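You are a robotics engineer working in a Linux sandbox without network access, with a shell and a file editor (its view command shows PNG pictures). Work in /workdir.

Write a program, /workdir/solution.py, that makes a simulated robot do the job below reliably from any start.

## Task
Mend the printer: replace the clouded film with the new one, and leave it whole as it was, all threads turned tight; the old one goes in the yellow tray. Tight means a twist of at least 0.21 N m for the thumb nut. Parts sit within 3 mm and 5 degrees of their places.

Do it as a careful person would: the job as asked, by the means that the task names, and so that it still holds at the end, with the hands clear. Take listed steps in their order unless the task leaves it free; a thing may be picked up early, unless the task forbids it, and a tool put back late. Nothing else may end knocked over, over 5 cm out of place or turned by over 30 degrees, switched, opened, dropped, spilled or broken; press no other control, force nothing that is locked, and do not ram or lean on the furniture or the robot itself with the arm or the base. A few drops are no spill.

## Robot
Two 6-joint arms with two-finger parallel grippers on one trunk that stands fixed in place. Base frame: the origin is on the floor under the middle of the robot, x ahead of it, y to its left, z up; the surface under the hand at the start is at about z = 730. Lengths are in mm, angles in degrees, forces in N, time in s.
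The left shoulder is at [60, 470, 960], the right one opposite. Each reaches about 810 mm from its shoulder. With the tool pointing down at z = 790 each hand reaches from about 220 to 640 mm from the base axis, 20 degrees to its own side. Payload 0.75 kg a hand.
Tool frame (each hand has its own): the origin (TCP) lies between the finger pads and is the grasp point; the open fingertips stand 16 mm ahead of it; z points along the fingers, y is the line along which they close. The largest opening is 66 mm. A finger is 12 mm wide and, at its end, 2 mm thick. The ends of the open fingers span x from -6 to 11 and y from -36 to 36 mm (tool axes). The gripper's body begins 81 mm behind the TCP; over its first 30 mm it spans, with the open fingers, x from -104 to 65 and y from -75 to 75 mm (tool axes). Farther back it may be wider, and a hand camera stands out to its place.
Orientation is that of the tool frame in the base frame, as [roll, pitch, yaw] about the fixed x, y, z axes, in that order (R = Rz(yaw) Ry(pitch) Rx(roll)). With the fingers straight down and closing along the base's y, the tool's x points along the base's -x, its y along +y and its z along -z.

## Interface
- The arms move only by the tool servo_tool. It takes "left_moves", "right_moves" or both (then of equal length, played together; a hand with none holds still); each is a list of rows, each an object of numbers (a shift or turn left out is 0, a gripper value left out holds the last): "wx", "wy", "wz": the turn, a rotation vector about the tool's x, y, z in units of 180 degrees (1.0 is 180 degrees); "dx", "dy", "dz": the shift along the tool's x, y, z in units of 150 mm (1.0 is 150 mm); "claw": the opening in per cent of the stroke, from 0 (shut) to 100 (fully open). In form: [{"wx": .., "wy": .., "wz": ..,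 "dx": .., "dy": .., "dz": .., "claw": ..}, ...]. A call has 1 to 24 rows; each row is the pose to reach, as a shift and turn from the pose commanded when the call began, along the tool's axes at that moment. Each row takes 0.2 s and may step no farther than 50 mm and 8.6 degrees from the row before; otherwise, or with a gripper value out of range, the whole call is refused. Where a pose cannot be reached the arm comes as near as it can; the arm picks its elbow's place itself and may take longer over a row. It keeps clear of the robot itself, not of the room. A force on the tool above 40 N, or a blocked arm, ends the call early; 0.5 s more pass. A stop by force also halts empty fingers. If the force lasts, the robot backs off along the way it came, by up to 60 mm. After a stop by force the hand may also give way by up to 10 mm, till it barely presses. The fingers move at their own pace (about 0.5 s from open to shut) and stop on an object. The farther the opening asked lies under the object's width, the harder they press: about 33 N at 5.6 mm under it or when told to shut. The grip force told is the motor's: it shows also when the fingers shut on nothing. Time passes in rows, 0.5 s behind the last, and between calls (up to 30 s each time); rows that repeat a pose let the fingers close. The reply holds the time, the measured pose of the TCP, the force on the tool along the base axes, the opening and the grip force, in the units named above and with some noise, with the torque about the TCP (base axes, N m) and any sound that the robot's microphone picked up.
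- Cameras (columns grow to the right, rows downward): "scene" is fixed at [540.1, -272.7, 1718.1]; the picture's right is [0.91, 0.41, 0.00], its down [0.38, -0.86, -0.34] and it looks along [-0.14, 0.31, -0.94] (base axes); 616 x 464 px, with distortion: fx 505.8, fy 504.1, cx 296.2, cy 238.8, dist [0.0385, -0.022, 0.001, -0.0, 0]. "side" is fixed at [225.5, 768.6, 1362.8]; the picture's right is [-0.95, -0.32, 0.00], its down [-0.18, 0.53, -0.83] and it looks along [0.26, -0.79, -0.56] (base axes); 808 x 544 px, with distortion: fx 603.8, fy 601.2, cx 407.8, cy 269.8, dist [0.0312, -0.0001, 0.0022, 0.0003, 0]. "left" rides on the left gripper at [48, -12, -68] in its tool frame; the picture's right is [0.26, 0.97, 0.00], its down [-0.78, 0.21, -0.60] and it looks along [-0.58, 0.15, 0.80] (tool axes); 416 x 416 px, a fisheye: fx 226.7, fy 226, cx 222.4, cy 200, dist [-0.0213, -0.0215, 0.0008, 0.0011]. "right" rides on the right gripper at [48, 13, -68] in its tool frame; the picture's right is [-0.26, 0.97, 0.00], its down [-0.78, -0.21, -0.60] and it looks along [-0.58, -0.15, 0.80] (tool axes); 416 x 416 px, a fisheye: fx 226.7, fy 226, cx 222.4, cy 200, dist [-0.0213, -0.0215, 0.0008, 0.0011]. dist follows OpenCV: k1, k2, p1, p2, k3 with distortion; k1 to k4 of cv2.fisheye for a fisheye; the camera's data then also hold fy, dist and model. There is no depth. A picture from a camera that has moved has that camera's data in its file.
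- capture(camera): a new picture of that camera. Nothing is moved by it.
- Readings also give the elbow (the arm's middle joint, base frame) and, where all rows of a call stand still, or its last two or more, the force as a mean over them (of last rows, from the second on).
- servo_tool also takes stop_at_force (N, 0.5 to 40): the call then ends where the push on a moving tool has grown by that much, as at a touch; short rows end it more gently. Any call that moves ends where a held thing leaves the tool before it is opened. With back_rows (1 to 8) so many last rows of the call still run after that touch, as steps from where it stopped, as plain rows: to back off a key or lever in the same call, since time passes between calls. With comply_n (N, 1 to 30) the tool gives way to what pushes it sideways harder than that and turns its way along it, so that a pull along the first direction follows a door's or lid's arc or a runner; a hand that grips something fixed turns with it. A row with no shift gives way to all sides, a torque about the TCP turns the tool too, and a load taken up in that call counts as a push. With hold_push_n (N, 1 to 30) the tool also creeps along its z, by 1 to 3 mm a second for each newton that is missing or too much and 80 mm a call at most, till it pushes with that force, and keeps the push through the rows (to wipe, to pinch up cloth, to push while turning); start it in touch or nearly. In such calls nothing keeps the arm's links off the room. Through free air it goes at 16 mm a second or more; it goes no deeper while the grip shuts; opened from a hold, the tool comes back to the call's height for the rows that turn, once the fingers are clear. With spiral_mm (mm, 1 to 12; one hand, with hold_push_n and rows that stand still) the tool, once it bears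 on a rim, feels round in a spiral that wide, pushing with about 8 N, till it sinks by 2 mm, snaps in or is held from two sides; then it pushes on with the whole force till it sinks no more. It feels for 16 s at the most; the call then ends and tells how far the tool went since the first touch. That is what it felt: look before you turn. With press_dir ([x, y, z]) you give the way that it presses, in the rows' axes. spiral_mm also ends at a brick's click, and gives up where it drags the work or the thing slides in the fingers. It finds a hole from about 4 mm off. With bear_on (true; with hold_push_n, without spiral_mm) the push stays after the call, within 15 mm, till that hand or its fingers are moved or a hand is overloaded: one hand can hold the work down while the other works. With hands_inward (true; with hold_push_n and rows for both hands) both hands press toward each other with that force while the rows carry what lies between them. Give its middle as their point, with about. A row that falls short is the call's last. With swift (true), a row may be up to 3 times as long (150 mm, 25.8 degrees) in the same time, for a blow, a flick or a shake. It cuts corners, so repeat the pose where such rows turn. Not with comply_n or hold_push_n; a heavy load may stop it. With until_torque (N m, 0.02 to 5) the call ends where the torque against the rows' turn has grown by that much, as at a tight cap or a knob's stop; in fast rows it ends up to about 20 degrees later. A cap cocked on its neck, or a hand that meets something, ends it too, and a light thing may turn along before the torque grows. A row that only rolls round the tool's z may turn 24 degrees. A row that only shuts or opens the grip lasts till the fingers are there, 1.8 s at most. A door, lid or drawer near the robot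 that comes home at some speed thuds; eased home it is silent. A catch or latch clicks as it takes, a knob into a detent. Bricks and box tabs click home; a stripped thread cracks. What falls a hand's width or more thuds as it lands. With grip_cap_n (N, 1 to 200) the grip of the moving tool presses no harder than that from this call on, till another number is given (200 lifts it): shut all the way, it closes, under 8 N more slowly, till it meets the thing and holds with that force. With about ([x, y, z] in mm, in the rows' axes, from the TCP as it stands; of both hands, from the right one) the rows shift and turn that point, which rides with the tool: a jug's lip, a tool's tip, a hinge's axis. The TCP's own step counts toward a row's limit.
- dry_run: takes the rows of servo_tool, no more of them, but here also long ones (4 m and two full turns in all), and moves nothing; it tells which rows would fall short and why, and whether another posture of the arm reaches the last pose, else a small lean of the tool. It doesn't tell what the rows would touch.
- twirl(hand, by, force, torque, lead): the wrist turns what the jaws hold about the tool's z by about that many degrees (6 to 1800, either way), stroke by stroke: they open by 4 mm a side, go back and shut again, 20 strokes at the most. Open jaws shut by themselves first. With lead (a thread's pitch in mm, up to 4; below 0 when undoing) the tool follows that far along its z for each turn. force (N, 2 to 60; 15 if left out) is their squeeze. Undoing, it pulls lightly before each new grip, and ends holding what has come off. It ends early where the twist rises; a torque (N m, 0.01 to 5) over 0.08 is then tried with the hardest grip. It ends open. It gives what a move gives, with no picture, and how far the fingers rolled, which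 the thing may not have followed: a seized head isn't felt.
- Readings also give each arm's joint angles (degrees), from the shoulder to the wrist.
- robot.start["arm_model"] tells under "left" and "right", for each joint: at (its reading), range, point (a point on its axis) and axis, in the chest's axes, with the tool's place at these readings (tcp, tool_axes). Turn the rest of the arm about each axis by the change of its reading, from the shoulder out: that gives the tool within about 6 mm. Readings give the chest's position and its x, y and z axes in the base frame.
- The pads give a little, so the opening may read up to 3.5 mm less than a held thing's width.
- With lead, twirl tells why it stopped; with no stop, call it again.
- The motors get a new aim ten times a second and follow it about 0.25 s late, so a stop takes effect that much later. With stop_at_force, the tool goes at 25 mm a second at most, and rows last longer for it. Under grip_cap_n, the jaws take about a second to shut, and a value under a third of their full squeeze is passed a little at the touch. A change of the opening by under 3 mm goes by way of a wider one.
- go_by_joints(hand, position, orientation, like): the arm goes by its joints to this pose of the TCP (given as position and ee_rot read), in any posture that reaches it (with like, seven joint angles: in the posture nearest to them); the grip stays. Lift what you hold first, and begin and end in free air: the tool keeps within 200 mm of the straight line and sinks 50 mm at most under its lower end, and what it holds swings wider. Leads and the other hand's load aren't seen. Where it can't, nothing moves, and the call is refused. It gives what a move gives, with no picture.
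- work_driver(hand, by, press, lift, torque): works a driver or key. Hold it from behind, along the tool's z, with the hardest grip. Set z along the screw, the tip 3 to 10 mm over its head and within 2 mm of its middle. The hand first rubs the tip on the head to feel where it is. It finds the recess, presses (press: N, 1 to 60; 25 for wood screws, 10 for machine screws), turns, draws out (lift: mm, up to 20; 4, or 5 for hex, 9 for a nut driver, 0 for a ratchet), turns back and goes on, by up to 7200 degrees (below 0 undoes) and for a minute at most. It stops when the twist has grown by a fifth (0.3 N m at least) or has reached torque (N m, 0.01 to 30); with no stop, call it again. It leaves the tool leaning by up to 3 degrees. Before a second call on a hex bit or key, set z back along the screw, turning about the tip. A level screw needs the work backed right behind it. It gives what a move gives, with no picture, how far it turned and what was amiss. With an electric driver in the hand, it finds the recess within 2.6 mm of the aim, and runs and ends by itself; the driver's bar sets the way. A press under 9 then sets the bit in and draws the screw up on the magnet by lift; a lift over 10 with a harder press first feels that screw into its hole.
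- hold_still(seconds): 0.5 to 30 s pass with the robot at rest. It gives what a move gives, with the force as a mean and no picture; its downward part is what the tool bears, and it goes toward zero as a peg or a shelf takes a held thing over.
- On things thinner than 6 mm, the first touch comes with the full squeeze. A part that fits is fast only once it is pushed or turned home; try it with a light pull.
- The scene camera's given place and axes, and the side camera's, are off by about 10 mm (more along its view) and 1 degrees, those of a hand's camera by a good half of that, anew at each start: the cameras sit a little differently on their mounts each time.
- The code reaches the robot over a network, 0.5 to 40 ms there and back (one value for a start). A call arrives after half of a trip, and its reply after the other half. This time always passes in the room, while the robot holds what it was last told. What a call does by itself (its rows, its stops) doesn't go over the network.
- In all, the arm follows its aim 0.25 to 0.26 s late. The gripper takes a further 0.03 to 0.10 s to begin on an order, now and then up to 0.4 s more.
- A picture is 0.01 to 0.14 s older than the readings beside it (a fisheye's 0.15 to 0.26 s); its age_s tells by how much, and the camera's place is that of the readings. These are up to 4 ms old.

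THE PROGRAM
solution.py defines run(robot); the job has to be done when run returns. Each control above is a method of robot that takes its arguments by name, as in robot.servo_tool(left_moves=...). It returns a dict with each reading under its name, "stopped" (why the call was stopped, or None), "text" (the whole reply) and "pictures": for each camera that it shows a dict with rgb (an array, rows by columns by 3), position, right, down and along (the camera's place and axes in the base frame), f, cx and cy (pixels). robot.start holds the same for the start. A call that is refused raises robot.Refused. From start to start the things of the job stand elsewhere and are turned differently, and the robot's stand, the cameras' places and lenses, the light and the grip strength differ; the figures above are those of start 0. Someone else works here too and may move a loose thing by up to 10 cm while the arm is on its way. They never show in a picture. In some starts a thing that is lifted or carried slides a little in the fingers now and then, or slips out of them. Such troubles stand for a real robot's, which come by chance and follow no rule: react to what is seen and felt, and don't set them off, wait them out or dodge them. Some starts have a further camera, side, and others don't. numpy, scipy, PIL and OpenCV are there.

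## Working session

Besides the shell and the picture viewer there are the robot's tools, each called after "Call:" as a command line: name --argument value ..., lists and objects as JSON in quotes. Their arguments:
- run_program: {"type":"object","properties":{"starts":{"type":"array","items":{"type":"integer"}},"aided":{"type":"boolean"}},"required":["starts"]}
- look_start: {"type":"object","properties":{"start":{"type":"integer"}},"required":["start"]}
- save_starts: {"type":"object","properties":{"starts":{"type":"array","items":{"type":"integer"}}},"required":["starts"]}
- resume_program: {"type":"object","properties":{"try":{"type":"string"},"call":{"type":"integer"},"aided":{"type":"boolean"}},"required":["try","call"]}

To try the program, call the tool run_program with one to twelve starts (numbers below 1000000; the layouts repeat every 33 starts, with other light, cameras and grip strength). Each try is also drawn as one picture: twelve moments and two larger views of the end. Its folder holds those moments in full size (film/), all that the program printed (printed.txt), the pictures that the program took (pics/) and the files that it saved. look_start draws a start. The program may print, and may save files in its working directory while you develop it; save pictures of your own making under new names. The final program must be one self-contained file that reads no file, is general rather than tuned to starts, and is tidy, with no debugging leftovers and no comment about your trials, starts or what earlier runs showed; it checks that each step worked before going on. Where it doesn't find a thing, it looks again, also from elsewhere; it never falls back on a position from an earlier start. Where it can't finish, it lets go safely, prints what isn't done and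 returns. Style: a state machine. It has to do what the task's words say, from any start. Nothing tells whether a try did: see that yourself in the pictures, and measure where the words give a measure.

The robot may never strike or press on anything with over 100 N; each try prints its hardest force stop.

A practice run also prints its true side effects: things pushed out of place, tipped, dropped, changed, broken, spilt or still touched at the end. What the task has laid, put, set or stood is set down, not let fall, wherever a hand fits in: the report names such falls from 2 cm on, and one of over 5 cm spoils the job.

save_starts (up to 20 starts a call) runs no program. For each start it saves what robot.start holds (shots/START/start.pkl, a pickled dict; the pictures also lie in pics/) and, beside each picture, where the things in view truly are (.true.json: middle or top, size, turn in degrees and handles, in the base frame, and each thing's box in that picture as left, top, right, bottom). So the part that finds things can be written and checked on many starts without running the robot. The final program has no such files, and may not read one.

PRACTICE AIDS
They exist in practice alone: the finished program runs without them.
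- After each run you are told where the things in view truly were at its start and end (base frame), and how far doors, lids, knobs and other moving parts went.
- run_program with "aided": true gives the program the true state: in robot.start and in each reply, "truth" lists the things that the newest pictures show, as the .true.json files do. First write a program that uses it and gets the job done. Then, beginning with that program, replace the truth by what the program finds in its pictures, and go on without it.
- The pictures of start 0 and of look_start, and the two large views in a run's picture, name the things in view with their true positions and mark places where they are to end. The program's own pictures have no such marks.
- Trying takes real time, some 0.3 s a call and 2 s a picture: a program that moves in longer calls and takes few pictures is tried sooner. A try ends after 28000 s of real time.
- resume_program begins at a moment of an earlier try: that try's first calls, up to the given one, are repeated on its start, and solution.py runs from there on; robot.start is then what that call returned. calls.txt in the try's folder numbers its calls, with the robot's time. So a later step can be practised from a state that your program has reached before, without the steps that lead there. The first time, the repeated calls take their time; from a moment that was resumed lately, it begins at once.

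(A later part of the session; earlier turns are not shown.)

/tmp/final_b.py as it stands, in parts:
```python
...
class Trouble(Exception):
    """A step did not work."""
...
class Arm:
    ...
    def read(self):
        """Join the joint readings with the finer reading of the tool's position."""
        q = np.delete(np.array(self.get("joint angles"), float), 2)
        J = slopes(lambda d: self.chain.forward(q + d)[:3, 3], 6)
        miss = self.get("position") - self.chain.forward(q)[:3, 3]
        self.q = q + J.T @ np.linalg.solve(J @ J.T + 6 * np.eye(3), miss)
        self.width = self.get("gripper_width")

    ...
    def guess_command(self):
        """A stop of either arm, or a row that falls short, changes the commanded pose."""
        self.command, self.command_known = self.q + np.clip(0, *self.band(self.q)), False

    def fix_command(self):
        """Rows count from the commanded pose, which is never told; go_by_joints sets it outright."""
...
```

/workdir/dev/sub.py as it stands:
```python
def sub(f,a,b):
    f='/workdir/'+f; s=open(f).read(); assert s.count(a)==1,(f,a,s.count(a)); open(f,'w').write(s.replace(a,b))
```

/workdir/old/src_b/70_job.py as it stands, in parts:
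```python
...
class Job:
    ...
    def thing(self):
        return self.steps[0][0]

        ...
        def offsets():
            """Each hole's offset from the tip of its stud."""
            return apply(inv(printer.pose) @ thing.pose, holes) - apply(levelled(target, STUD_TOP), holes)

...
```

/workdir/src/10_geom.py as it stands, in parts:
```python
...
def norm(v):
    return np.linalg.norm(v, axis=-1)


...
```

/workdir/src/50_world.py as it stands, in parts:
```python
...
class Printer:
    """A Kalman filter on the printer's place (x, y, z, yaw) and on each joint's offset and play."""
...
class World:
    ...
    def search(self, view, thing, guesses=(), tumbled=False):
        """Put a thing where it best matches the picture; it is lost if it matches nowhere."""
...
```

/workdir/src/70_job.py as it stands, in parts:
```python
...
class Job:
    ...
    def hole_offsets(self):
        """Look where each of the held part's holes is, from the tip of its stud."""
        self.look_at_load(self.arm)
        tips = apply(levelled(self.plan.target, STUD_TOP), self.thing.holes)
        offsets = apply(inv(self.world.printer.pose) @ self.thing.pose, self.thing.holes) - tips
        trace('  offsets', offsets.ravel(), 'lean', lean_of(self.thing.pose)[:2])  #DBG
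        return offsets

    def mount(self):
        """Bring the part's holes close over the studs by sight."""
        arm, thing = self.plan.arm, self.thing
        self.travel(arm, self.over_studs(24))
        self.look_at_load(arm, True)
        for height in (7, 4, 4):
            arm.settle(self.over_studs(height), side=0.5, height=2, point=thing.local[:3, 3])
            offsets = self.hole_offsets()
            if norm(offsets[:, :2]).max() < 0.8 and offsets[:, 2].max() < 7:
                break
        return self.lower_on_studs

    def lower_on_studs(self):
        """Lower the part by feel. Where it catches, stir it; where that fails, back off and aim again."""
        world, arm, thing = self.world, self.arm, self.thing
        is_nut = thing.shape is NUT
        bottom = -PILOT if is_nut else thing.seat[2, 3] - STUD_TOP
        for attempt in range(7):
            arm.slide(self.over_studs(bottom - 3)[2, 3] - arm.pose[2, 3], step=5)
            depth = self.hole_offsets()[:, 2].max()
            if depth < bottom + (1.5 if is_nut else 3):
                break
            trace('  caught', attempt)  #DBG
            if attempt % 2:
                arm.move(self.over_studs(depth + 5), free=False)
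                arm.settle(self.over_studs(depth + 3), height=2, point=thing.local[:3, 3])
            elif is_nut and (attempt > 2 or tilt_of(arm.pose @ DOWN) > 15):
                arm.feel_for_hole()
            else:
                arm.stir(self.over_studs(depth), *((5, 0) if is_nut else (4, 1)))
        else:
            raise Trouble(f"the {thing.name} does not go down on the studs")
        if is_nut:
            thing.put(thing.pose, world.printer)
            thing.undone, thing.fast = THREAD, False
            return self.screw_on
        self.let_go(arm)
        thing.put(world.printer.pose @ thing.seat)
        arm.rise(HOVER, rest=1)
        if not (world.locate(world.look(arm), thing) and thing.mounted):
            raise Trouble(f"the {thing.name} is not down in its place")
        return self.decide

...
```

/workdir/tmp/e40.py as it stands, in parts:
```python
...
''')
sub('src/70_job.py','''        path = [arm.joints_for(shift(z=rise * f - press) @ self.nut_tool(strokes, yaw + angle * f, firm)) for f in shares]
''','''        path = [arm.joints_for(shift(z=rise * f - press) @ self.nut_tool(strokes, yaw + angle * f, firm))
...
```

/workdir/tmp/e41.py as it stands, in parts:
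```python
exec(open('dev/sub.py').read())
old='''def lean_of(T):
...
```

```bash
cd /workdir && grep -n "STATE\|TROUBLE" runs/053_start736/log.txt | tail -32; n=$(grep -n "TROUBLE" runs/053_start736/log.txt | head -1 | cut -d: -f1); sed -n "$((n-45)),$((n+50))p" runs/053_start736/log.txt | cut -c1-220
```

```text
262:[263 395s] STATE set_down frame cpu 32
272:[274 408s] STATE decide frame cpu 32
276:[275 408s] STATE pick clouded film cpu 33
295:[292 433s] STATE set_down clouded film cpu 34
308:[306 455s] STATE decide clouded film cpu 36
313:[307 455s] STATE pick new film cpu 37
325:[316 473s] STATE mount new film cpu 41
333:[323 482s] STATE lower_on_studs new film cpu 42
350:[339 498s] STATE decide new film cpu 43
355:[340 498s] STATE pick frame cpu 46
366:[348 512s] STATE mount frame cpu 46
383:[358 520s] STATE lower_on_studs frame cpu 48
402:[375 542s] STATE decide frame cpu 49
406:[376 542s] STATE pick right thumb nut cpu 51
418:[384 555s] STATE mount right thumb nut cpu 52
434:[399 570s] STATE lower_on_studs right thumb nut cpu 54
441:[403 573s] STATE screw_on right thumb nut cpu 55
480:[442 646s] STATE decide right thumb nut cpu 59
484:[443 646s] STATE pick left thumb nut cpu 61
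497:[453 663s] STATE mount left thumb nut cpu 62
505:[460 669s] STATE lower_on_studs left thumb nut cpu 63
518:[468 686s] STATE screw_on left thumb nut cpu 64
525:[470 690s] TROUBLE the left thumb nut has come off its stud
526:[470 690s] STATE recover left thumb nut cpu 64
536:[477 696s] STATE mount left thumb nut cpu 65
544:[482 703s] STATE lower_on_studs left thumb nut cpu 66
551:[486 706s] STATE screw_on left thumb nut cpu 66
685:[627 912s] STATE tighten left thumb nut cpu 80
700:[641 925s] STATE decide left thumb nut cpu 81
701:[642 925s] STATE tighten right thumb nut cpu 81
724:[664 949s] STATE decide right thumb nut cpu 83
727:[665 949s] STATE inspect right thumb nut cpu 85
[442 646s] STATE decide right thumb nut cpu 59
[443 646s]   search scene left thumb nut q 1.00 19 [386.29  40.56 727.83] 91 tilt 0 err [ 7.3 -3.4 -2.2] -3 tilt 0
[443 646s]   search scene clouded film q 1.00 137 [465.12 182.77 732.55] 89 tilt 0 err [ 7.9 -3.2 -1.4] -1 tilt 0
[443 646s]   search scene tray q 0.65 64 [462.04 173.76 730.79] 89 tilt 0 err [ 7.  -1.3  0.8] 89 tilt 0
[443 646s] STATE pick left thumb nut cpu 61
[443 646s]   strokes left (30, np.float64(-94.35528213040533), np.float64(1.6447178695946718))
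[443 646s]   plan left thumb nut left yaw -75 lean 30 Printer [ 0. 86. 32.] 74 tilts 1 0 tool 30
[443 646s]   route right 788 0 11 [10. 30.]
[444 652s]   route left 788 0 11 [30. 22.]
[446 656s]   look left q 0.48 16 [ 1.35 -0.42  0.67 -0.21  0.04  0.16]
[446 656s]   search left left thumb nut q 0.97 69 [385.7   42.73 728.59] 92 tilt 0 err [ 6.7 -1.2 -1.4] -2 tilt 0
[448 658s]   look left q 0.00 0 [0. 0. 0. 0. 0. 0.]
[448 658s]   search left left thumb nut q 0.96 68 [385.37  42.66 728.39] 92 tilt 0 err [ 6.3 -1.4 -1.6] -2 tilt 0
[450 660s]    settled 1 [-0.41 -0.61 -0.16 -0.05  0.23 -0.21]
[451 661s]   grip 26.2 33.1
[453 663s]   look left q 0.45 5 [ 0.4  -0.21  0.75 -0.06 -0.06 -0.  ]
[453 663s]   measure left thumb nut q 1.00 38 [ 0.16 -0.12  0.37 -0.18 -0.06  0.17] err [ 6.2 -2.  -1.8] -2 tilt 0
[453 663s] STATE mount left thumb nut cpu 62
[453 663s]   route left 788 1 9 [19. 24.]
[455 666s]   look left q 0.85 292 [ 1.32  1.05 -0.69  0.38 -0.17  0.19]
[455 666s]   measure left thumb nut q 0.95 37 [ 0.15 -0.07 -0.1  -0.07 -0.42  0.21] err [ 4.8 -4.3 -1.7] -2 tilt 1
[459 669s]    settled 4 [-0.31  0.29 -1.98 -0.18  0.26  0.08]
[460 669s]   look left q 0.87 295 [ 0.31  0.67 -0.22  0.3  -0.12  0.18]
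[460 669s]   measure left thumb nut q 1.00 37 [-0.01  0.02 -0.01  0.01 -0.    0.2 ] err [ 4.8 -4.  -1.1] -2 tilt 1
[460 669s]   offsets [-0.2   0.2   4.93] lean [-0.22  0.26]
[460 669s] STATE lower_on_studs left thumb nut cpu 63
[461 671s]    slide -3.7 lag 1.2 [-0.04 -1.4 ] [-0.33 -0.12 -0.39] [3.9, -6.3, 5.0]
[462 672s]    slide -7.3 lag 2.0 [0.25 0.17] [ 0.11 -0.28 -0.42] [-5.9, 8.5, 4.7]
[463 673s]    slide -11.0 lag 5.9 [ 0.88 -1.68] [-0.45 -0.5  -0.4 ] [-6.2, 9.3, 5.9]
[464 673s]   look left q 0.85 303 [ 0.44  0.7  -0.43  0.38 -0.2   0.12]
[464 673s]   measure left thumb nut q 1.00 39 [ 0.02  0.03  0.03 -0.13 -0.2   0.18] err [ 4.6 -4.  -1. ] -1 tilt 1
[464 673s]   offsets [ 0.85 -1.75 -0.03] lean [-0.59 -0.4 ]
[464 673s]   caught 0
[465 685s]   reply servo_tool ['the left tool went since the first touch: [8.8, 0.4, -5.0]', 'stopped in row 2 (left hand): it sank and bears again, or is held from two sides; the commanded pose is now the measured one']
[467 686s]    slide -1.1 lag 1.1 [-0.02 -0.08] [ 0.15 -0.02 -0.27] [2.7, -3.8, -1.8]
[468 686s]   look left q 0.87 257 [ 0.19  0.44 -0.18  0.18 -0.1   0.09]
[468 686s]   measure left thumb nut q 1.00 36 [ 0.05 -0.01 -0.03  0.24 -0.05  0.12] err [ 4.4 -4.5 -1.9] -1 tilt 2
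[468 686s]   offsets [10.96 -3.31 -4.95] lean [-1.6  -1.03]
[468 686s] STATE screw_on left thumb nut cpu 64
[468 686s]   strokes left (30, np.float64(-94.51876545669363), np.float64(1.4812345433063712))
[468 686s]   least room 30.0 tilt 2.2
[469 690s]    turned -92 to 2068 z 36.8 [-24.8, 17.6, 1.1] [-0.1, -0.39, 0.19] 26.2 [ 7.26  3.73 -0.02] -91.6
[470 690s]   look left q 0.90 225 [-0.04 -0.7   0.32 -0.07 -0.3   0.1 ]
[470 690s]   measure left thumb nut q 1.00 38 [-0.24  0.51  0.12 -0.08  0.07  0.09] err [ 5.  -3.8 -1.3] -1 tilt 1
[470 690s]   started [15.53  3.71  0.72]
[470 690s] TROUBLE the left thumb nut has come off its stud
[470 690s] STATE recover left thumb nut cpu 64
[472 691s]   look left q 0.90 222 [-0.16 -0.07 -0.2  -0.03 -0.19  0.11]
[472 691s]   measure left thumb nut q 1.00 38 [-0.   -0.   -0.    0.06  0.07  0.11] err [ 4.8 -3.3 -1.2] -1 tilt 1
[473 693s]    slide 6.7 lag 0.2 [-0.68  0.6 ] [ 0.2  -0.03 -0.14] [0.0, -1.3, -8.3]
[474 694s]    slide 13.3 lag -1.0 [0.36 1.13] [ 0.03 -0.1  -0.  ] [5.8, -6.0, -6.9]
[475 696s]    slide 20.0 lag 5.4 [-0.81  0.63] [ 0.37 -0.01  0.03] [-10.6, 8.6, -6.7]
[476 696s]   look left q 0.90 221 [ 0.03 -0.41  0.09 -0.2  -0.26  0.1 ]
[476 696s]   measure left thumb nut q 1.00 32 [-0.07 -0.12  0.01 -0.54  0.11  0.11] err [ 4.9 -3.5 -1.7] -1 tilt 1
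[477 696s]   strokes left (30, np.float64(-94.63304503481464), np.float64(1.36695496518535))
[477 696s]   plan left thumb nut left yaw -76 lean 29 Printer [ 0. 86. 32.] 75 tilts 1 0 tool 30
[477 696s] STATE mount left thumb nut cpu 65
[477 696s]   route left 868 2 20 [ 5. 24.]
[479 701s]   look left q 0.86 289 [ 1.28  0.68 -0.32  0.23 -0.15  0.13]
[479 701s]   measure left thumb nut q 1.00 43 [ 0.    0.24 -4.32  1.83  0.48 -0.14] err [ 4.4 -4.1 -1.4] 0 tilt 3
[481 703s]    settled 2 [-0.4  -0.06 -0.66 -0.42  0.03 -0.01]
[482 703s]   look left q 0.88 271 [ 0.11  0.71 -0.24  0.25 -0.07  0.03]
[482 703s]   measure left thumb nut q 1.00 43 [ 0.04 -0.13 -0.05 -0.2  -0.07 -0.14] err [ 4.3 -4.8 -1.5] 0 tilt 1
[482 703s]   offsets [-0.09 -0.37  6.38] lean [-0.5  -0.21]
[482 703s] STATE lower_on_studs left thumb nut cpu 66
[483 704s]    slide -4.1 lag -0.1 [-0.66  0.7 ] [-0.16 -0.05  0.11] [4.6, -7.0, 5.1]
[484 705s]    slide -8.2 lag 0.3 [-1.13  0.18] [ 0.07  0.13 -0.22] [-12.9, 17.2, 3.1]
[485 706s]    slide -12.4 lag 2.5 [-1.01  0.05] [ 0.1   0.11 -0.25] [-6.8, 8.5, 5.9]
[486 706s]   look left q 0.83 273 [ 0.41  0.42 -0.06  0.19 -0.24 -0.1 ]
[486 706s]   measure left thumb nut q 1.00 45 [ 0.06 -0.04  0.02 -0.73 -0.21 -0.12] err [ 5.  -4.6 -1.5] -0 tilt 0
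[486 706s]   offsets [-1.3  -0.23 -3.59] lean [-0.42 -0.81]
[486 706s] STATE screw_on left thumb nut cpu 66
[486 706s]   strokes left (29, np.float64(-94.64479416563152), np.float64(1.3552058343684763))
[486 706s]   least room 30.0 tilt 1.9
[487 709s]    turned -93 to 2067 z 38.2 [-18.8, 12.8, 4.5] [-0.34, -0.46, 0.23] 26.2 [-2.49 -0.86 -4.64] -93.1
[488 709s]   look left q 0.93 244 [-0.32 -0.17  0.41 -0.05 -0.21  0.23]
[488 709s]   measure left thumb nut q 1.00 47 [-0.45 -0.32 -0.17 -1.99  0.84 -0.27] err [ 5.2 -3.9 -1.4] 1 tilt 0
[488 709s]   started [-0.95  0.59  6.45]
[490 713s]   look left q 0.84 302 [ 0.68  1.04 -0.22  0.14 -0.17 -0.07]
[490 713s]   measure left thumb nut q 1.00 70 [-1.4  -0.57 -0.17  0.03 -0.18 -2.51] err [ 4.8 -4.6 -1.7] -2 tilt 0
[492 715s]    settled 2 [ 0.21 -0.44  0.54 -0.12 -0.25 -0.48]
[493 716s]   grip 26.2 33.4
[493 716s]   least room 30.0 tilt 0.3
[494 719s]    turned -90 to 1977 z 38.0 [-24.5, 19.4, 4.6] [-0.38, -0.4, 0.21] 26.2 [-1.37  0.31 -0.28] -94.2
[495 719s]   look left q 0.92 230 [ 0.13 -0.59  0.44 -0.16 -0.29  0.17]
[495 719s]   measure left thumb nut q 1.00 34 [-0.44 -0.45 -0.02 -0.45 -0.09  0.14] err [ 5.3 -4.1 -1. ] -1 tilt 0
[495 719s]   started [-0.89  0.41  6.01]
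[497 723s]   look left q 0.84 290 [ 0.64  0.89 -0.42  0.28 -0.33 -0.03]
[497 723s]   measure left thumb nut q 0.97 72 [ 0.56 -1.2  -0.15  0.18  0.1  -2.28] err [ 4.9 -4.6 -1.2] -3 tilt 0
[500 725s]    settled 3 [-0.52  0.06 -1.25 -0.23 -0.63  1.52]
[501 726s]   grip 26.2 33.1
[501 726s]   least room 30.0 tilt 0.8
[502 730s]    turned -90 to 1887 z 37.6 [-19.7, 14.2, 4.8] [0.07, -0.17, 0.2] 26.2 [ 0.12 -0.07  0.59] -93.2
[503 730s]   look left q 0.93 231 [ 0.09 -0.38  0.47 -0.15 -0.23  0.16]
[503 730s]   measure left thumb nut q 1.00 33 [ 0.07 -0.05  0.1   1.72  0.07  0.26] err [ 5.2 -4.2 -1.3] -3 tilt 0
[503 730s]   started [-0.84  0.22  5.74]
```

```bash
cd /workdir && cat src/40_arm.py
```

```text
# ---------------------------------------------------------------------------
# Moving an arm
# ---------------------------------------------------------------------------

FULL_OPEN = 66.0
# For each joint, in degrees: how far its command must lie below or above its reading before it moves,
# what sag and friction add to that for each metre of reach, and the least step that is worth asking for.
FRICTION_BAND = np.array([[-0.13, -0.53, -0.55, -0.18, -0.35, -0.15], [0.16, 0.65, 0.15, 0.15, 0.24, 0.2]])
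BAND_PER_METRE = np.array([[0, -4.5, 0, 0, 0, 0], [0, -2.0, 0, 0, 0, 0]])
LEAST_STEP = np.array([0.04, 0.1, 0.05, 0.03, 0.03, 0.05])
# With a straighter elbow than this, the joints' friction alone reads as a force that stops the arm.
STIFF_ELBOW = 39
# An upward force on the tool (N) that is more than the joints' friction can account for.
BEARING = 18


class Trouble(Exception):
    """A step did not work."""


def eased(count):
    """Shares of a way, for about so many rows, starting and ending slowly."""
    count = int(np.ceil(max(count, 0.1)))
    paces = np.r_[1.0] if count == 1 else np.r_[0.5, np.ones(count - 1), 0.5, 0.15]
    return np.cumsum(paces) / paces.sum()


class Arm:
    """One arm. Poses are true ones: the readings corrected by what the hand's camera has shown."""

    def __init__(self, link, name):
        self.link, self.name = link, name
        model = link.reading["arm_model"][name]
        self.chain = Chain(np.add(link.reading["chest position"], model["point"][1]), np.sign(model["axis"][0][2]))
        self.side = 1 if name == "left" else -1
        self.error = np.zeros(6)
        self.mount = None
        self.read()
        self.extra_lead = np.zeros((2, 6))
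        self.guess_command()

    def get(self, key):
        return self.link.reading[f"{self.name}_{key}"]

    def read(self):
        """Join the joint readings with the finer reading of the tool's position."""
        q = np.delete(np.array(self.get("joint angles"), float), 2)
        J = slopes(lambda d: self.chain.forward(q + d)[:3, 3], 6)
        miss = self.get("position") - self.chain.forward(q)[:3, 3]
        self.q = q + J.T @ np.linalg.solve(J @ J.T + 6 * np.eye(3), miss)
        self.width = self.get("gripper_width")

    @property
    def pose(self):
        return self.pose_at(self.q)

    def pose_at(self, q):
        return self.chain.forward(q + self.error)

    def joints_for(self, T):
        return wrap(self.chain.inverse(T) - self.error)

    def drawn_in(self, T):
        """Joint angles for a pose, drawn toward the shoulder until the elbow is bent enough to move freely."""
        inward = (self.chain.shoulder - T[:3, 3])[:2]
        for distance in range(0, 200, 3):
            q = self.joints_for(shift(*inward * distance / norm(inward)) @ T)
            if q[2] > STIFF_ELBOW:
                break
        return q

    def band(self, q):
        reach = norm((apply(self.chain.forward(q), (0, 0, -HAND / 2)) - self.chain.shoulder)[:2])
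        return FRICTION_BAND + BAND_PER_METRE * reach / 1000 + self.extra_lead

    def guess_command(self):
        """A stop of either arm, or a row that falls short, changes the commanded pose."""
        self.command, self.command_known = self.q + np.clip(0, *self.band(self.q)), False

    def fix_command(self):
        """Rows count from the commanded pose, which is never told; go_by_joints sets it outright."""
        if not self.command_known:
            T = self.chain.forward(self.command)
            self.link.call("go_by_joints", hand=self.name, position=T[:3, 3].tolist(),
                           orientation=Rotation.from_matrix(T[:3, :3]).as_euler("xyz", degrees=True).tolist(),
                           like=np.insert(self.command, 2, 0).tolist())
            self.command_known = True

    def send(self, commands, width):
        """Play joint commands as rows of servo_tool, after setting the opening if one is given."""
        steps, swift = [self.command] * (width is not None), False
        for last, q in zip([self.command] + commands, commands):
            x = untwist(inv(self.chain.forward(last)) @ self.chain.forward(q))
            size = max(norm(x[:3]) / 48, norm(x[3:]) / 8.3)
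            swift = swift or size > 1
            steps += list(np.linspace(last, q, int(size / 3) + 2)[1:])
        for i in range(0, len(steps), 24):
            origin, rows = inv(self.chain.forward(self.command)), []
            for self.command in steps[i:i + 24]:
                x = untwist(origin @ self.chain.forward(self.command)) / (150, 150, 150, 180, 180, 180)
                rows.append(dict(zip(("dx", "dy", "dz", "wx", "wy", "wz"), x.round(7).tolist())))
            if width is not None and i == 0:
                rows[0]["claw"] = float(np.clip(100 * width / FULL_OPEN, 0, 100))
            reply = self.link.call("servo_tool", swift=bool(swift), **{self.name + "_moves": rows})
            if reply["stopped"]:
                raise Trouble(reply["stopped"])
            if "out of reach" in reply["text"]:
                self.guess_command()

    def drive(self, path, rest=0, free=True, width=None):
        """Go through joint angles, leading each joint by its friction; in free air, adapt that lead."""
        dev_drop(self, path)  #DBG
        commands, first, last, way = [], self.q, self.q, np.zeros(6)
        for q in path:
            if joint_margin(q) < -5:
                trace('beyond reach', q, self.chain.forward(q)[:3, 3])  #DBG
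                raise Trouble(f"a pose lies beyond the {self.name} arm's reach")
            moves = (np.abs(q - last) > LEAST_STEP) | ((q - last) * way > 0)
            way, last = np.where(moves, np.sign(q - last), way), np.where(moves, q, last)
            low, high = self.band(q)
            commands.append(last + (low + high) / 2 + way * (high - low) / 2)
        self.send(commands + commands[-1:] * rest, width)
        LOG.setdefault('moves', []).append((LOG['calls'], self.name, free, first, last, self.q, way, self.extra_lead.copy(), len(path), rest))  #DBG
        if np.abs(last - first).max() > 3:
            self.extra_lead *= 0.5
        elif free:
            self.extra_lead = np.clip(self.extra_lead + 0.4 * (last - self.q) * [way < 0, way > 0], -0.4, 0.4)

    def through(self, corners, pace, turn):
        """Rows of joint angles along straight lines between corners, at so many mm and degrees a row."""
        steps = [untwist(inv(self.pose_at(a)) @ self.pose_at(a + (b - a) / 10)) * 10
                 for a, b in zip(corners, corners[1:])]
        rows = np.cumsum([0] + [max(norm(x[:3]) / pace, norm(x[3:]) / turn, 1e-6) for x in steps])
        return np.array([np.interp(eased(rows[-1]) * rows[-1], rows, angles) for angles in np.transpose(corners)]).T

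    def move(self, T, pace=15.0, **options):
        """Go straight to a pose close by, at so many mm a row."""
        start = self.pose
        x = untwist(inv(start) @ T)
        shares = eased(max(norm(x[:3]) / pace, norm(x[3:]) / 6))
        self.drive([self.joints_for(start @ twist(x * f)) for f in shares], **options)

    def rise(self, height, **options):
        self.move(shift(z=height) @ self.pose, **options)

    def slide(self, height, step, most_lag=5):
        """Go up or down in steps for as long as the hand follows and nothing bears it; tell whether it got there.

        On the way up it steers against the arm's sag, which would cant a part on its studs.
        """
        start, steer = self.pose, np.zeros(6)
        for z in np.linspace(0, height, int(np.ceil(abs(height) / step)) + 1)[1:]:
            self.move(self.pose_at(self.joints_for(shift(z=z) @ start) + steer), pace=5, free=False)
            reached = self.pose[2, 3] - start[2, 3]
            trace('   slide %.1f lag %.1f' % (z, (z - reached) * np.sign(height)), (self.pose - start)[:2, 3], untwist(self.pose @ inv(start))[3:], self.get('contact_force'))  #DBG
            if globals().get('WATCH') and height > 0: watch(self)  #DBG
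            if (z - reached) * np.sign(height) > most_lag or (height < 0 and self.get("contact_force")[2] > BEARING):
                return False
            if height > 0:
                steer += 0.6 * (self.joints_for(shift(z=reached) @ start) - self.q)
        return True

    def stir(self, T, radius, roll=0.0):
        """Keep pressing while the wrist takes the tool round a pose in a spiral, rocking it about the vertical."""
        start = self.pose

        def offset(A):
            return np.r_[(A - start)[:2, 3], yaw_of(A @ inv(start))]

        phase = np.arange(0, 7 * radius, np.pi / 4)
        size = np.interp(phase, (0, phase[-4], phase[-1]), (1 / radius, 1, 0))
        spiral = np.array([radius * np.cos(phase), radius * np.sin(phase), roll * np.sin(0.6 * phase)]) * size
        J = slopes(lambda d: offset(self.pose_at(self.q + np.r_[0, 0, 0, d])), 3)
        turns = np.linalg.solve(J, spiral + offset(T)[:, None]).T
        leads = np.where(np.diff(turns, axis=0, prepend=0) < 0, *self.band(self.q)[:, 3:])
        self.send([np.r_[self.command[:3], wrist] for wrist in self.q[3:] + turns + leads], None)

    def feel_for_hole(self):
        """The robot's own search, which presses harder than stir."""
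        self.link.call("servo_tool", hold_push_n=4, spiral_mm=4, press_dir=(-self.pose[2, :3]).tolist(),
                       **{self.name + "_moves": [{"dz": 0}] * 2})
        self.guess_command()
        self.fix_command()

    def settle(self, T, side=0.6, height=1.5, roll=None, point=(0, 0, 0)):
        """Creep up on a pose in free air; the wrist, which sticks least, makes the last small steps."""
        def miss(q):
            A = self.pose_at(q)
            return np.r_[apply(A, point) - apply(T, point), untwist(A @ inv(T))[3:]] / allowed

        allowed = np.array([side, side, height, 0.8, 0.8, roll or 0.7 * side])
        for _ in range(5):
            left = miss(self.q)
            if np.abs(left).max() < 1:
                break
            J = slopes(lambda d: miss(self.q + np.r_[0, 0, 0, d]), 3)
            change = -np.linalg.lstsq(J, left, rcond=None)[0]
            if np.abs(left + J @ change).max() < 0.9:
                self.drive([self.q + np.r_[0, 0, 0, change]])
            else:
                self.move(T)
        trace('   settled', _, miss(self.q) * allowed)  #DBG

    def set_opening(self, width, rest=0):
        self.send([self.command] * rest, width)

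    def grips(self, width):
        return width - 4 < self.width < width + 3 and self.get("grip_force") > 8

    def relax(self):
        """Stop pressing on whatever the hand touches."""
        self.drive([self.q], free=False)

    def hulls(self):
        """Convex bodies (base frame) that cover the hand and the arm."""
        joint = block(*[(-45, 45)] * 3)
        bones = [apply(self.pose, (0, 0, -HAND)), self.get("elbow"), self.chain.shoulder]
        return ([apply(self.pose, h) for h in finger_hulls(self.width) + HAND_BLOCKS]
                + [np.r_[joint + a, joint + b] for a, b in zip(bones, bones[1:])])


class Link:
    """The robot, its latest readings and its two arms."""

    def __init__(self, robot):
        self.robot, self.reading = robot, dict(robot.start)
        self.arms = [Arm(self, "left"), Arm(self, "right")]
        self.tints = {camera: tint_of(smoothed(picture["rgb"])) for camera, picture in robot.start["pictures"].items()}
        self.scene_camera = None

    def arm_near(self, point):
        return min(self.arms, key=lambda arm: norm(arm.chain.shoulder - point))

    def call(self, control, **arguments):
        try:
            reply = getattr(self.robot, control)(**arguments)
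        except self.robot.Refused as refusal:
            raise Trouble(f"{control} was refused: {refusal}") from None
        LOG['calls'] += 1; LOG['t'] = reply.get('time', LOG['t'])  #DBG
        if LOG.get('f'): pickle.dump((LOG['calls'], control, arguments, {k: v for k, v in reply.items() if k not in ('pictures', 'truth')}, {a.name: a.command for a in self.arms}), open('raw.pkl', 'ab'))  #DBG
        if reply.get('truth'): LOG['truth'] = reply['truth']  #DBG
        extra = [l for l in reply['text'].split('\n') if not l.startswith(('left_', 'right_', 'time', 'chest', 'taken', 'stops so')) and 'joints allow' not in l]  #DBG
        if extra: trace('  reply', control, extra)  #DBG
        if "time" in reply:
            self.reading.update(reply)
            for arm in self.arms:
                arm.read()
                if reply["stopped"]:
                    arm.guess_command()
        return reply

    def capture(self, camera, mounted=True):
        """A view with the robot itself ruled out."""
        picture = self.call("capture", camera=camera)["pictures"][camera]
        view = View(picture, self.tints.get(camera))
        view.n = LOG['calls']; view.picture = picture; view.camera = camera  #DBG
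        if camera == "scene" and self.scene_camera is not None:
            view.pose = self.scene_camera
        hulls = []
        for arm in self.arms:
            if arm.name != camera:
                hulls += arm.hulls()
            elif mounted:
                view.pose = arm.pose @ arm.mount
                hulls += [apply(arm.pose, h) for h in finger_hulls(arm.width)]
        view.hide(hulls)
        return view
```

```bash
cd /workdir && cat > dev/caught.py <<'EOF'
import glob,re,sys,numpy as np
rows=[]
for f in sorted(glob.glob('runs/*/log.txt')):
    L=open(f).read().split('\n')
    tool=None; i=0
    while i<len(L):
        l=L[i]
        m=re.search(r'plan .*nut.*Printer.* tool (\d+)',l)
        if m: tool=int(m.group(1))
        if 'STATE lower_on_studs' in l and 'nut' in l:
            seq=[]; i+=1
            while i<len(L) and 'STATE' not in L[i]:
                k=L[i]
                m=re.search(r'offsets \[([^\]]*)\]',k)
                if m: seq.append('(%s)'%','.join('%.1f'%float(x) for x in m.group(1).split()))
                if 'since the first touch' in k or 'feel' in k: seq.append('FEEL')
                if 'TROUBLE' in k: seq.append(k[k.index('TROUBLE'):][:60])
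                i+=1
            rows.append((f.split('/')[1],tool,seq))
            continue
        i+=1
lean=[r for r in rows if r[1] and r[1]>15]
up=[r for r in rows if not(r[1] and r[1]>15)]
print('upright',len(up),'caught',sum(len(r[2])>1 for r in up))
print('lean',len(lean),'caught',sum(len(r[2])>1 for r in lean))
for r in lean: print(r[0],r[1],' '.join(r[2]))
print()
for r in up:
    if len(r[2])>1: print(r[0],r[1],' '.join(r[2]))
EOF
python3 dev/caught.py; grep -n "def on_studs" -A10 src/50_world.py; grep -n "^NUT\b\|^NUT =" -A4 src/20_shapes.py; grep -n "def strokes" -A40 src/60_plan.py
```

```text
upright 150 caught 33
lean 12 caught 5
039_start214 21 (-0.2,0.2,-2.7)
047_start720 30 (-0.8,-1.0,-0.1) FEEL (-1.8,-0.5,-2.8)
048_start719 20 (0.0,0.4,-3.1)
048_start720 30 (0.1,-2.0,-0.2) FEEL (-1.6,-1.0,-3.8)
048_start799 20 (-0.2,-1.4,-3.5)
048_start802 31 (1.5,-2.0,-0.6) FEEL (-1.5,-0.5,-3.8)
048_start808 20 (0.4,-0.7,-0.2) FEEL (-1.1,-0.8,-3.7)
048_start816 30 (-0.7,-1.0,-3.0)
048_start821 20 (-0.4,-1.6,-3.7)
053_start736 30 (0.8,-1.8,-0.0) FEEL (11.0,-3.3,-5.0)
053_start736 30 (-1.3,-0.2,-3.6)
053_start742 21 (-0.0,0.5,-3.3)

019_start7 None (1.2,2.0,0.4) (-1.7,1.3,1.2) (-1.2,2.1,0.3) (1.6,1.2,0.4) (2.2,2.0,0.5) (-0.0,1.2,3.6) (0.4,1.6,0.4) (-3.2,4.5,0.2) (-1.8,5.9,0.5) (1.5,-1.2,3.3) (1.9,-0.4,0.6) TROUBLE the right thumb nut does not go down on the studs
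021_start105 None (0.8,1.6,-0.3) (1.1,-1.2,-3.5)
021_start105 None (1.4,0.6,0.2) (0.2,-1.1,-3.2)
021_start109 None (0.5,1.3,0.2) (0.1,-1.1,-3.2)
021_start109 None (0.2,-1.0,-0.3) (5.3,0.0,-0.4) (0.9,-1.5,-0.4) (6.0,1.1,-0.2) (1.9,-0.8,-0.4) FEEL (-2.0,-0.4,-3.8)
021_start117 None (1.6,-0.7,-0.6) (-0.5,-0.9,-3.6)
022_start141 None (1.5,0.9,-0.1) (-0.1,-1.0,-3.2)
022_start142 None (0.9,-2.0,-0.5) FEEL (-1.7,-0.7,-3.9)
022_start143 None (1.9,-1.0,-0.1) (-0.5,-1.1,-3.2)
022_start149 None (-0.5,-0.9,0.4) (1.9,0.7,-3.2)
023_start185 None (0.1,0.8,-1.0) (0.7,-0.8,-4.3)
023_start186 None (2.0,2.2,0.4) (1.2,-0.6,-3.1)
023_start187 None (1.4,0.9,-0.0) (-0.0,-0.7,-3.2)
023_start194 None (0.8,1.8,-0.1) FEEL (-0.6,-0.4,-3.2)
023_start195 None (-0.0,0.1,0.5) (0.8,-2.0,-2.0)
023_start195 None (2.4,-2.2,-0.7) (-0.6,-0.9,-3.6)
023_start197 None (1.9,0.5,-0.5) (-0.4,-0.7,-3.8)
024_start198 None (-0.5,-0.7,-0.2) (0.4,0.7,-3.4)
024_start199 None (-0.9,0.5,-0.2) (0.4,-1.1,-3.5)
029_start600 None (-0.6,0.7,0.4) (0.9,0.1,-2.8)
029_start603 None (1.0,-0.8,0.0) (-0.6,-1.2,-3.4)
029_start605 None (1.5,-0.8,-0.2) (-0.4,-0.8,-3.3)
029_start606 None (0.0,0.7,-0.6) (-0.4,-1.0,-3.7)
029_start610 None (0.7,-1.5,-0.1) FEEL (-1.7,-1.1,-3.5)
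030_start200 None (-1.6,-0.0,0.1) (1.9,-5.1,-1.3) (-1.2,-0.9,0.2) (0.4,0.5,-2.9)
031_start204 0 (2.5,1.7,-0.8) (0.2,-0.8,-3.8)
031_start206 0 (-0.8,0.4,-0.3) (1.1,-1.2,-3.6)
031_start208 0 (-1.2,0.6,-0.3) (-0.0,-1.0,-3.5)
032_start210 1 (0.5,1.0,0.2) (1.4,-1.0,-3.1)
039_start213 1 (1.2,-1.1,-0.5) (-0.6,-0.3,-3.6)
042_start702 2 (6.4,-4.7,-0.5) (-0.3,-1.1,-3.6)
047_start719 10 (-0.0,-0.8,0.5) (4.7,2.4,0.3) (-2.0,-0.2,-2.9)
048_start816 0 (1.0,-0.8,-0.3) (-0.5,0.7,-3.6)
162:    def on_studs(self, thing):
163-        """Whether a stud reaches into one of a part's holes."""
164-        x, y, z = apply(inv(self.printer.pose) @ thing.pose, thing.holes).T
165-        return ((np.hypot(x, abs(y) - STUD_Y) < (4 if thing.shape is NUT else 8)) & (z < STUD_TOP - 2)).any()
166-
167-    def find_printer(self, view):
168-        """Look for the printer with the parts that sit on it; at the start it is whole."""
169-        parts = [*self.nuts, self.frame, self.old_film]
170-        group, others = [(PRINTER, shift())] + [(t.shape, t.seat) for t in parts], []
171-        if self.printer:
172-            group, others = self.printer_group()
88:NUT = Shape(disc(0, 0, 14, 5, 20, RED), disc(0, 0, 9, 0, 5, YELLOW), disc(0, 0, 3.1, -0.02, 20.02, BLACK))
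89-FLATS = range(15, 360, 30)
90-NUT_ON_ITS_SIDE = [NUT.tipped(90, flat) for flat in FLATS]
91-TRAY = Shape(*ring(78.5, 118.5, 74, 114, 0, 24, YELLOW), box(-74, 74, -114, 114, 0, 4, YELLOW))
92-PRINTER = Shape(box(-70.5, 114.3, -104, 104, -3, 0, STEEL), box(-72, 116.7, -106, 106, -58, -3, WHITE),
52:    def strokes(self, nut, grip=None):
53-        """The widest stroke that the nearer arm can make, leaning as in a given grip, or else no more than it must."""
54-        seat, obstacles = self.world.printer.pose @ nut.seat, self.obstacles(nut)
55-        arm = self.world.link.arm_near(seat[:3, 3])
56-        x, y, _ = apply(inv(seat), arm.chain.shoulder)
57-        best, best_span = None, 0
58-        for lean in [round(tilt_of(grip.tool @ DOWN))] if grip else (0, 10, 20, 30):
59-            low, least_bend = None, STIFF_ELBOW + (10 if lean else 5)
60-            for yaw in np.degrees(np.arctan2(-y, -x)) + np.arange(-180, 181, 6):
61-                T = seat @ nut_grip(yaw, lean).tool
62-                if arm.joints_for(T)[2] < least_bend or np.isinf(self.awkwardness(arm, T, 42, obstacles, 25)):
63-                    low = None
64-                elif low is None:
65-                    low = yaw
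66-                elif yaw - low - 1.5 * lean > best_span and yaw - low >= 60:
67-                    best, best_span = Strokes(arm, lean, low, yaw), yaw - low - 1.5 * lean
68-            if best_span > 200:
69-                break
70-        if best is None:
71-            raise Trouble(f"no arm can turn the {nut.name}")
72-        trace('  strokes', best.arm.name, best[1:])  #DBG
73-        return best
74-
75-    def reserved(self, thing):
76-        """The room on the table that a thing must leave for the steps that follow."""
77-        film, frame, reserved = self.world.new_film, self.world.frame, []
78-        if thing is not film:
79-            reserved.append((ROOM_AT_TAB, film.pose))
80-        if thing.shape is NUT and frame.mounted:
81-            plan = self.direct(frame, None, self.holds(frame, frame.pose), frame.pose)
82-            reserved += [(FRAME, plan.target)] if plan else []
83-        return reserved
84-
85-    def spots(self, thing):
86-        """Poses (with costs) at which a thing could be set down on the free mat."""
87-        bare = cv2.morphologyEx(np.uint8(self.world.bare), cv2.MORPH_CLOSE, np.ones((3, 3))) > 0
88-        if thing.parent is None:
89-            bare |= room_in(~footprint([(thing.shape, thing.pose)])) < 15
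90-        room = room_in(bare & ~footprint(self.obstacles(thing) + self.reserved(thing)))
91-        off_mat = room_in(~self.world.mat)
92-        centres = GRID[::3, ::5][room[::3, ::5] > 20]
```

```bash
cd /workdir && cp -r src old/s53 && cat build.sh && python3 - <<'EOF'
exec(open('dev/sub.py').read())
sub('src/70_job.py', """            depth = self.hole_offsets()[:, 2].max()
""", """            offsets = self.hole_offsets()
            depth = offsets[:, 2].max()
""")
sub('src/70_job.py', """            raise Trouble(f"the {thing.name} does not go down on the studs")
""", """            raise Trouble(f"the {thing.name} does not go down on the studs")
        if norm(offsets[:, :2]).min() > 7:
            raise Trouble(f"the {thing.name} has gone down beside the studs")
""")
EOF
grep -n "^def norm" -A3 src/10_geom.py; ls runs/053_start736/job046*; cat > solution.py <<'EOF'
def run(robot):
    print(robot.start["stopped"])
    print("\n".join(l for l in robot.start["text"].split("\n") if not l.startswith("right")))
EOF
```

```text
#!/bin/bash
# build.sh [resume-file]
cd /workdir; cat src/*.py > solution.py
if [ -n "$1" ]; then echo "RESUME = '$1'" >> solution.py; fi
python3 -m pyflakes solution.py 2>/dev/null | head; python3 -c "exec(open('/workdir/solution.py').read())"; date
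67:def norm(v):
68-    return np.linalg.norm(v, axis=-1)
69-
70-
runs/053_start736/job0460.pkl
runs/053_start736/job0468.pkl
```

Call:
resume_program --try "052_start742" --call 426

```text
start 742: the program ran to its end; ended at 661 s after 0 calls; force stops 1, the hardest at 40 N; side effects: vat nut is still touched; picture: runs/054_start742/film.png
truly, at the start (base frame, mm): new film middle [388.0, -398.0, 740.0], turned 74.0 degrees; vat frame middle [433.0, -75.0, 809.0], turned -90.0 degrees; thumb nut middle [433.0, 11.0, 832.0], turned -90.0 degrees; thumb nut middle [433.0, -161.0, 832.0], turned -90.0 degrees; clouded film middle [423.0, -75.0, 800.0], turned -90.0 degrees; yellow tray top [405.0, 175.0, 734.0], turned -90.0 degrees; small printer middle [455.0, -75.0, 837.0], turned -90.0 degrees; yellow tray middle [405.0, 175.0, 742.0], turned -90.0 degrees; vat film leaflet middle [693.0, 227.0, 863.0], turned -96.0 degrees
truly, at the end (base frame, mm): new film middle [423.0, -74.0, 800.0], turned -89.0 degrees; vat frame middle [433.0, -74.0, 809.0], turned -90.0 degrees; thumb nut middle [432.0, 12.0, 838.0], turned 27.0 degrees; thumb nut middle [433.0, -160.0, 832.0], turned -128.0 degrees; clouded film middle [409.0, 170.0, 744.0], turned -179.0 degrees; yellow tray top [405.0, 175.0, 734.0], turned -90.0 degrees; small printer middle [455.0, -74.0, 837.0], turned -90.0 degrees; yellow tray middle [405.0, 175.0, 742.0], turned -90.0 degrees; vat film leaflet middle [693.0, 227.0, 863.0], turned -96.0 degrees; deckhouse middle [460.0, -648.0, 747.0], turned -95.0 degrees; ballast block middle [380.0, -675.0, 739.0], turned -82.0 degrees; towing bollard middle [545.0, -605.0, 743.0], turned -98.0 degrees; towing winch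 middle [550.0, -685.0, 744.0], turned -80.0 degrees
truly, parts that move: brown parts box right side turns from 90 (shut) to 0 (open) degrees: 0 at the start, 0 to 0 on the way, 0 at the end; brown parts box right back ear turns from 90 (shut) to 0 (open) degrees: 0 at the start, 0 to 0 on the way, 0 at the end; brown parts box right front ear turns from 90 (shut) to 0 (open) degrees: -0 at the start, -0 to -0 on the way, -0 at the end; brown parts box right lid wing turns from 90 (shut) to 0 (open) degrees: 0 at the start, 0 to 0 on the way, 0 at the end; brown parts box back wall turns from 90 (shut) to 0 (open) degrees: -0 at the start, -0 to -0 on the way, -0 at the end; brown parts box front wall turns from 90 (shut) to 0 (open) degrees: -0 at the start, -0 to -0 on the way, -0 at the end
stopped in row 2 (left hand): the force on the tool passed its limit at 40 N (the readings are from after the stop); the commanded pose is now the measured one
time: 661.0
left_position: [430.4, 8.8, 851.2]
left_ee_rot: [178.1, 22.2, -171.3]
left_contact_force: [5.3, -9.3, 4.9]
left_mean force: [-5.14, 5.2, 9.28]
left_torque: [-0.55, -0.04, -0.12]
left_gripper_width: 26.2
left_grip_force: 33.5
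left_joint angles: [58.3, 51.2, 0.0, 51.5, -22.3, 71.6, 73.3]
left_elbow: [203.1, 239.9, 1102.0]
left joints allow a turn about the tool's z of: [240.0, -100.0]
the left tool went since the first touch: [0.1, -0.1, -0.1]
chest position: [-0.2, -0.0, 959.9]
chest axes: [[1.0, 0.0, 0.0003], [0.0, 1.0, -0.0002], [-0.0003, 0.0002, 1.0]]
stops so far: 1, the hardest at 40 N
stopped in row 2 (left hand): the force on the tool passed its limit at 40 N (the readings are from after the stop); the commanded pose is now the measured one
```

```bash
cd /workdir && export OMP_NUM_THREADS=1 OPENBLAS_NUM_THREADS=1 && ./build.sh 053_start736/job0460.pkl && cat >> solution.py <<'EOF'
STOP_AT = ('screw_on',)
ANYWAY = True
def PATCH(job):
    for arm in job.link.arms:
        arm.read()
        arm.guess_command()
    job.arm.fix_command()
EOF
```

```text
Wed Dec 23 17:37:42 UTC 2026
```

Call:
resume_program --try "053_start736" --call 465 --aided true

```text
start 736: the program ran to its end; ended at 714 s after 26 calls; force stops 0; side effects: vat nut is still touched; picture: runs/055_start736/film.png
truly, at the start (base frame, mm): new film middle [412.0, -337.0, 740.0], turned 29.0 degrees; vat frame middle [483.0, -75.0, 809.0], turned -90.0 degrees; thumb nut middle [483.0, 11.0, 832.0], turned -90.0 degrees; thumb nut middle [483.0, -161.0, 832.0], turned -90.0 degrees; clouded film middle [473.0, -75.0, 800.0], turned -90.0 degrees; yellow tray top [455.0, 175.0, 734.0], turned -90.0 degrees; small printer middle [505.0, -75.0, 837.0], turned -90.0 degrees; yellow tray middle [455.0, 175.0, 742.0], turned -90.0 degrees
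truly, at the end (base frame, mm): new film middle [473.0, -73.0, 800.0], turned -90.0 degrees; vat frame middle [483.0, -74.0, 809.0], turned -90.0 degrees; thumb nut middle [482.0, 12.0, 838.0], turned -16.0 degrees; thumb nut middle [483.0, -160.0, 832.0], turned 108.0 degrees; clouded film middle [457.0, 176.0, 744.0], turned 0.0 degrees; yellow tray top [455.0, 175.0, 734.0], turned -90.0 degrees; small printer middle [504.0, -74.0, 837.0], turned -90.0 degrees; yellow tray middle [455.0, 175.0, 742.0], turned -90.0 degrees; vat film leaflet middle [776.0, 142.0, 863.0], turned -90.0 degrees; deckhouse middle [510.0, -648.0, 747.0], turned -95.0 degrees; ballast block middle [430.0, -675.0, 739.0], turned -82.0 degrees; towing bollard middle [595.0, -605.0, 743.0], turned -98.0 degrees; towing winch middle [600.0, -685.0, 744.0], turned -80.0 degrees
truly, parts that move: brown parts box right side turns from 90 (shut) to 0 (open) degrees: 0 at the start, 0 to 0 on the way, 0 at the end; brown parts box right front ear turns from 90 (shut) to 0 (open) degrees: -0 at the start, -0 to -0 on the way, -0 at the end; brown parts box right back ear turns from 90 (shut) to 0 (open) degrees: 0 at the start, 0 to 0 on the way, 0 at the end; brown parts box front wall turns from 90 (shut) to 0 (open) degrees: -0 at the start, -0 to -0 on the way, -0 at the end; brown parts box wall top turns from 90 (shut) to 0 (open) degrees: -0 at the start, -0 to -0 on the way, -0 at the end; brown parts box inner wall turns from 90 (shut) to 0 (open) degrees: 0 at the start, 0 to 0 on the way, 0 at the end
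lower_on_studs: the left thumb nut has gone down beside the studs
```

```bash
cd /workdir && grep -E "STATE|TROUBLE|offsets|caught|reply" runs/055_start736/log.txt | cut -c1-200; export OMP_NUM_THREADS=1 OPENBLAS_NUM_THREADS=1 && python3 final.py | grep -v "in top"; grep -nE "LOG|trace|DBG|checkpoint|pickle|open\(|truth" solution.py; cp solution.py old/final_e.py; diff old/final_d.py old/final_e.py
```

```text
[461 686s] STATE lower_on_studs left thumb nut cpu 1
[463 686s]   offsets [10.76 -3.33 -4.83] lean [-1.54 -0.77]
[463 686s] TROUBLE the left thumb nut has gone down beside the studs
[463 686s] STATE recover left thumb nut cpu 1
[470 692s] STATE mount left thumb nut cpu 5
[474 697s]   offsets [ 0.33 -0.58  7.23] lean [-0.41  0.39]
[478 700s]   offsets [0.37 0.43 4.11] lean [-0.11 -0.42]
[478 700s] STATE lower_on_studs left thumb nut cpu 6
[482 704s]   offsets [ 1.3  -1.44 -0.19] lean [-0.33 -0.94]
[482 704s]   caught 0
[483 713s]   reply servo_tool ['the left tool went since the first touch: [-3.4, 1.7, -3.4]', 'stopped in row 2 (left hand): it sank and bears again, or is held from two sides; the commanded pose is n
[486 714s]   offsets [-1.73  0.2  -3.77] lean [-0.25 -0.54]
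[486 714s] STATE screw_on left thumb nut cpu 7
unused globals ['run']
unused methods []
unused attrs set()
unused in propose {'score'}
long [] lines 1884 trailing []
1662c1662,1663
<             depth = self.hole_offsets()[:, 2].max()
---
>             offsets = self.hole_offsets()
>             depth = offsets[:, 2].max()
1673a1675,1676
>         if norm(offsets[:, :2]).min() > 7:
>             raise Trouble(f"the {thing.name} has gone down beside the studs")
```

```bash
cd /workdir && sed -n 1,40p solution.py; grep -nE "#|\"\"\"" solution.py | grep -iE "trial|start[s]? [0-9]|earlier|run[s]? show|tested|observed|practice|measured in|empiric" ; python3 -m pyflakes solution.py
```

```text
"""Replace the film of a resin printer's vat.

The robot unscrews both thumb nuts, lifts off the frame, lays the clouded film in the yellow tray, fits the new
film and the frame over the studs, and screws both nuts on tight.

Things are found by matching their shapes to the edges in the pictures, and every picture of the printer also
corrects the arms' readings. Job, at the end of this file, is the state machine: it picks each step from where
the parts have last been seen, so a part that was moved or has slipped is looked for and taken up again.
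"""
from collections import Counter, namedtuple
from contextlib import suppress
from functools import lru_cache
from itertools import chain, product

import cv2
import numpy as np
from scipy.spatial.transform import Rotation

# ---------------------------------------------------------------------------
# Poses (4 x 4 matrices, mm and degrees)
# ---------------------------------------------------------------------------


def pose(rotation, position):
    T = np.eye(4)
    T[:3, :3], T[:3, 3] = rotation, position
    return T


def inv(T):
    return pose(T[:3, :3].T, -T[:3, :3].T @ T[:3, 3])


def apply(T, points):
    return np.asarray(points, float) @ T[:3, :3].T + T[:3, 3]


def twist(x):
    """The pose for a shift x[:3] and a rotation vector x[3:]."""
    return pose(cv2.Rodrigues(np.radians(np.array(x[3:], float)))[0], x[:3])
python3.13: No module named pyflakes
```

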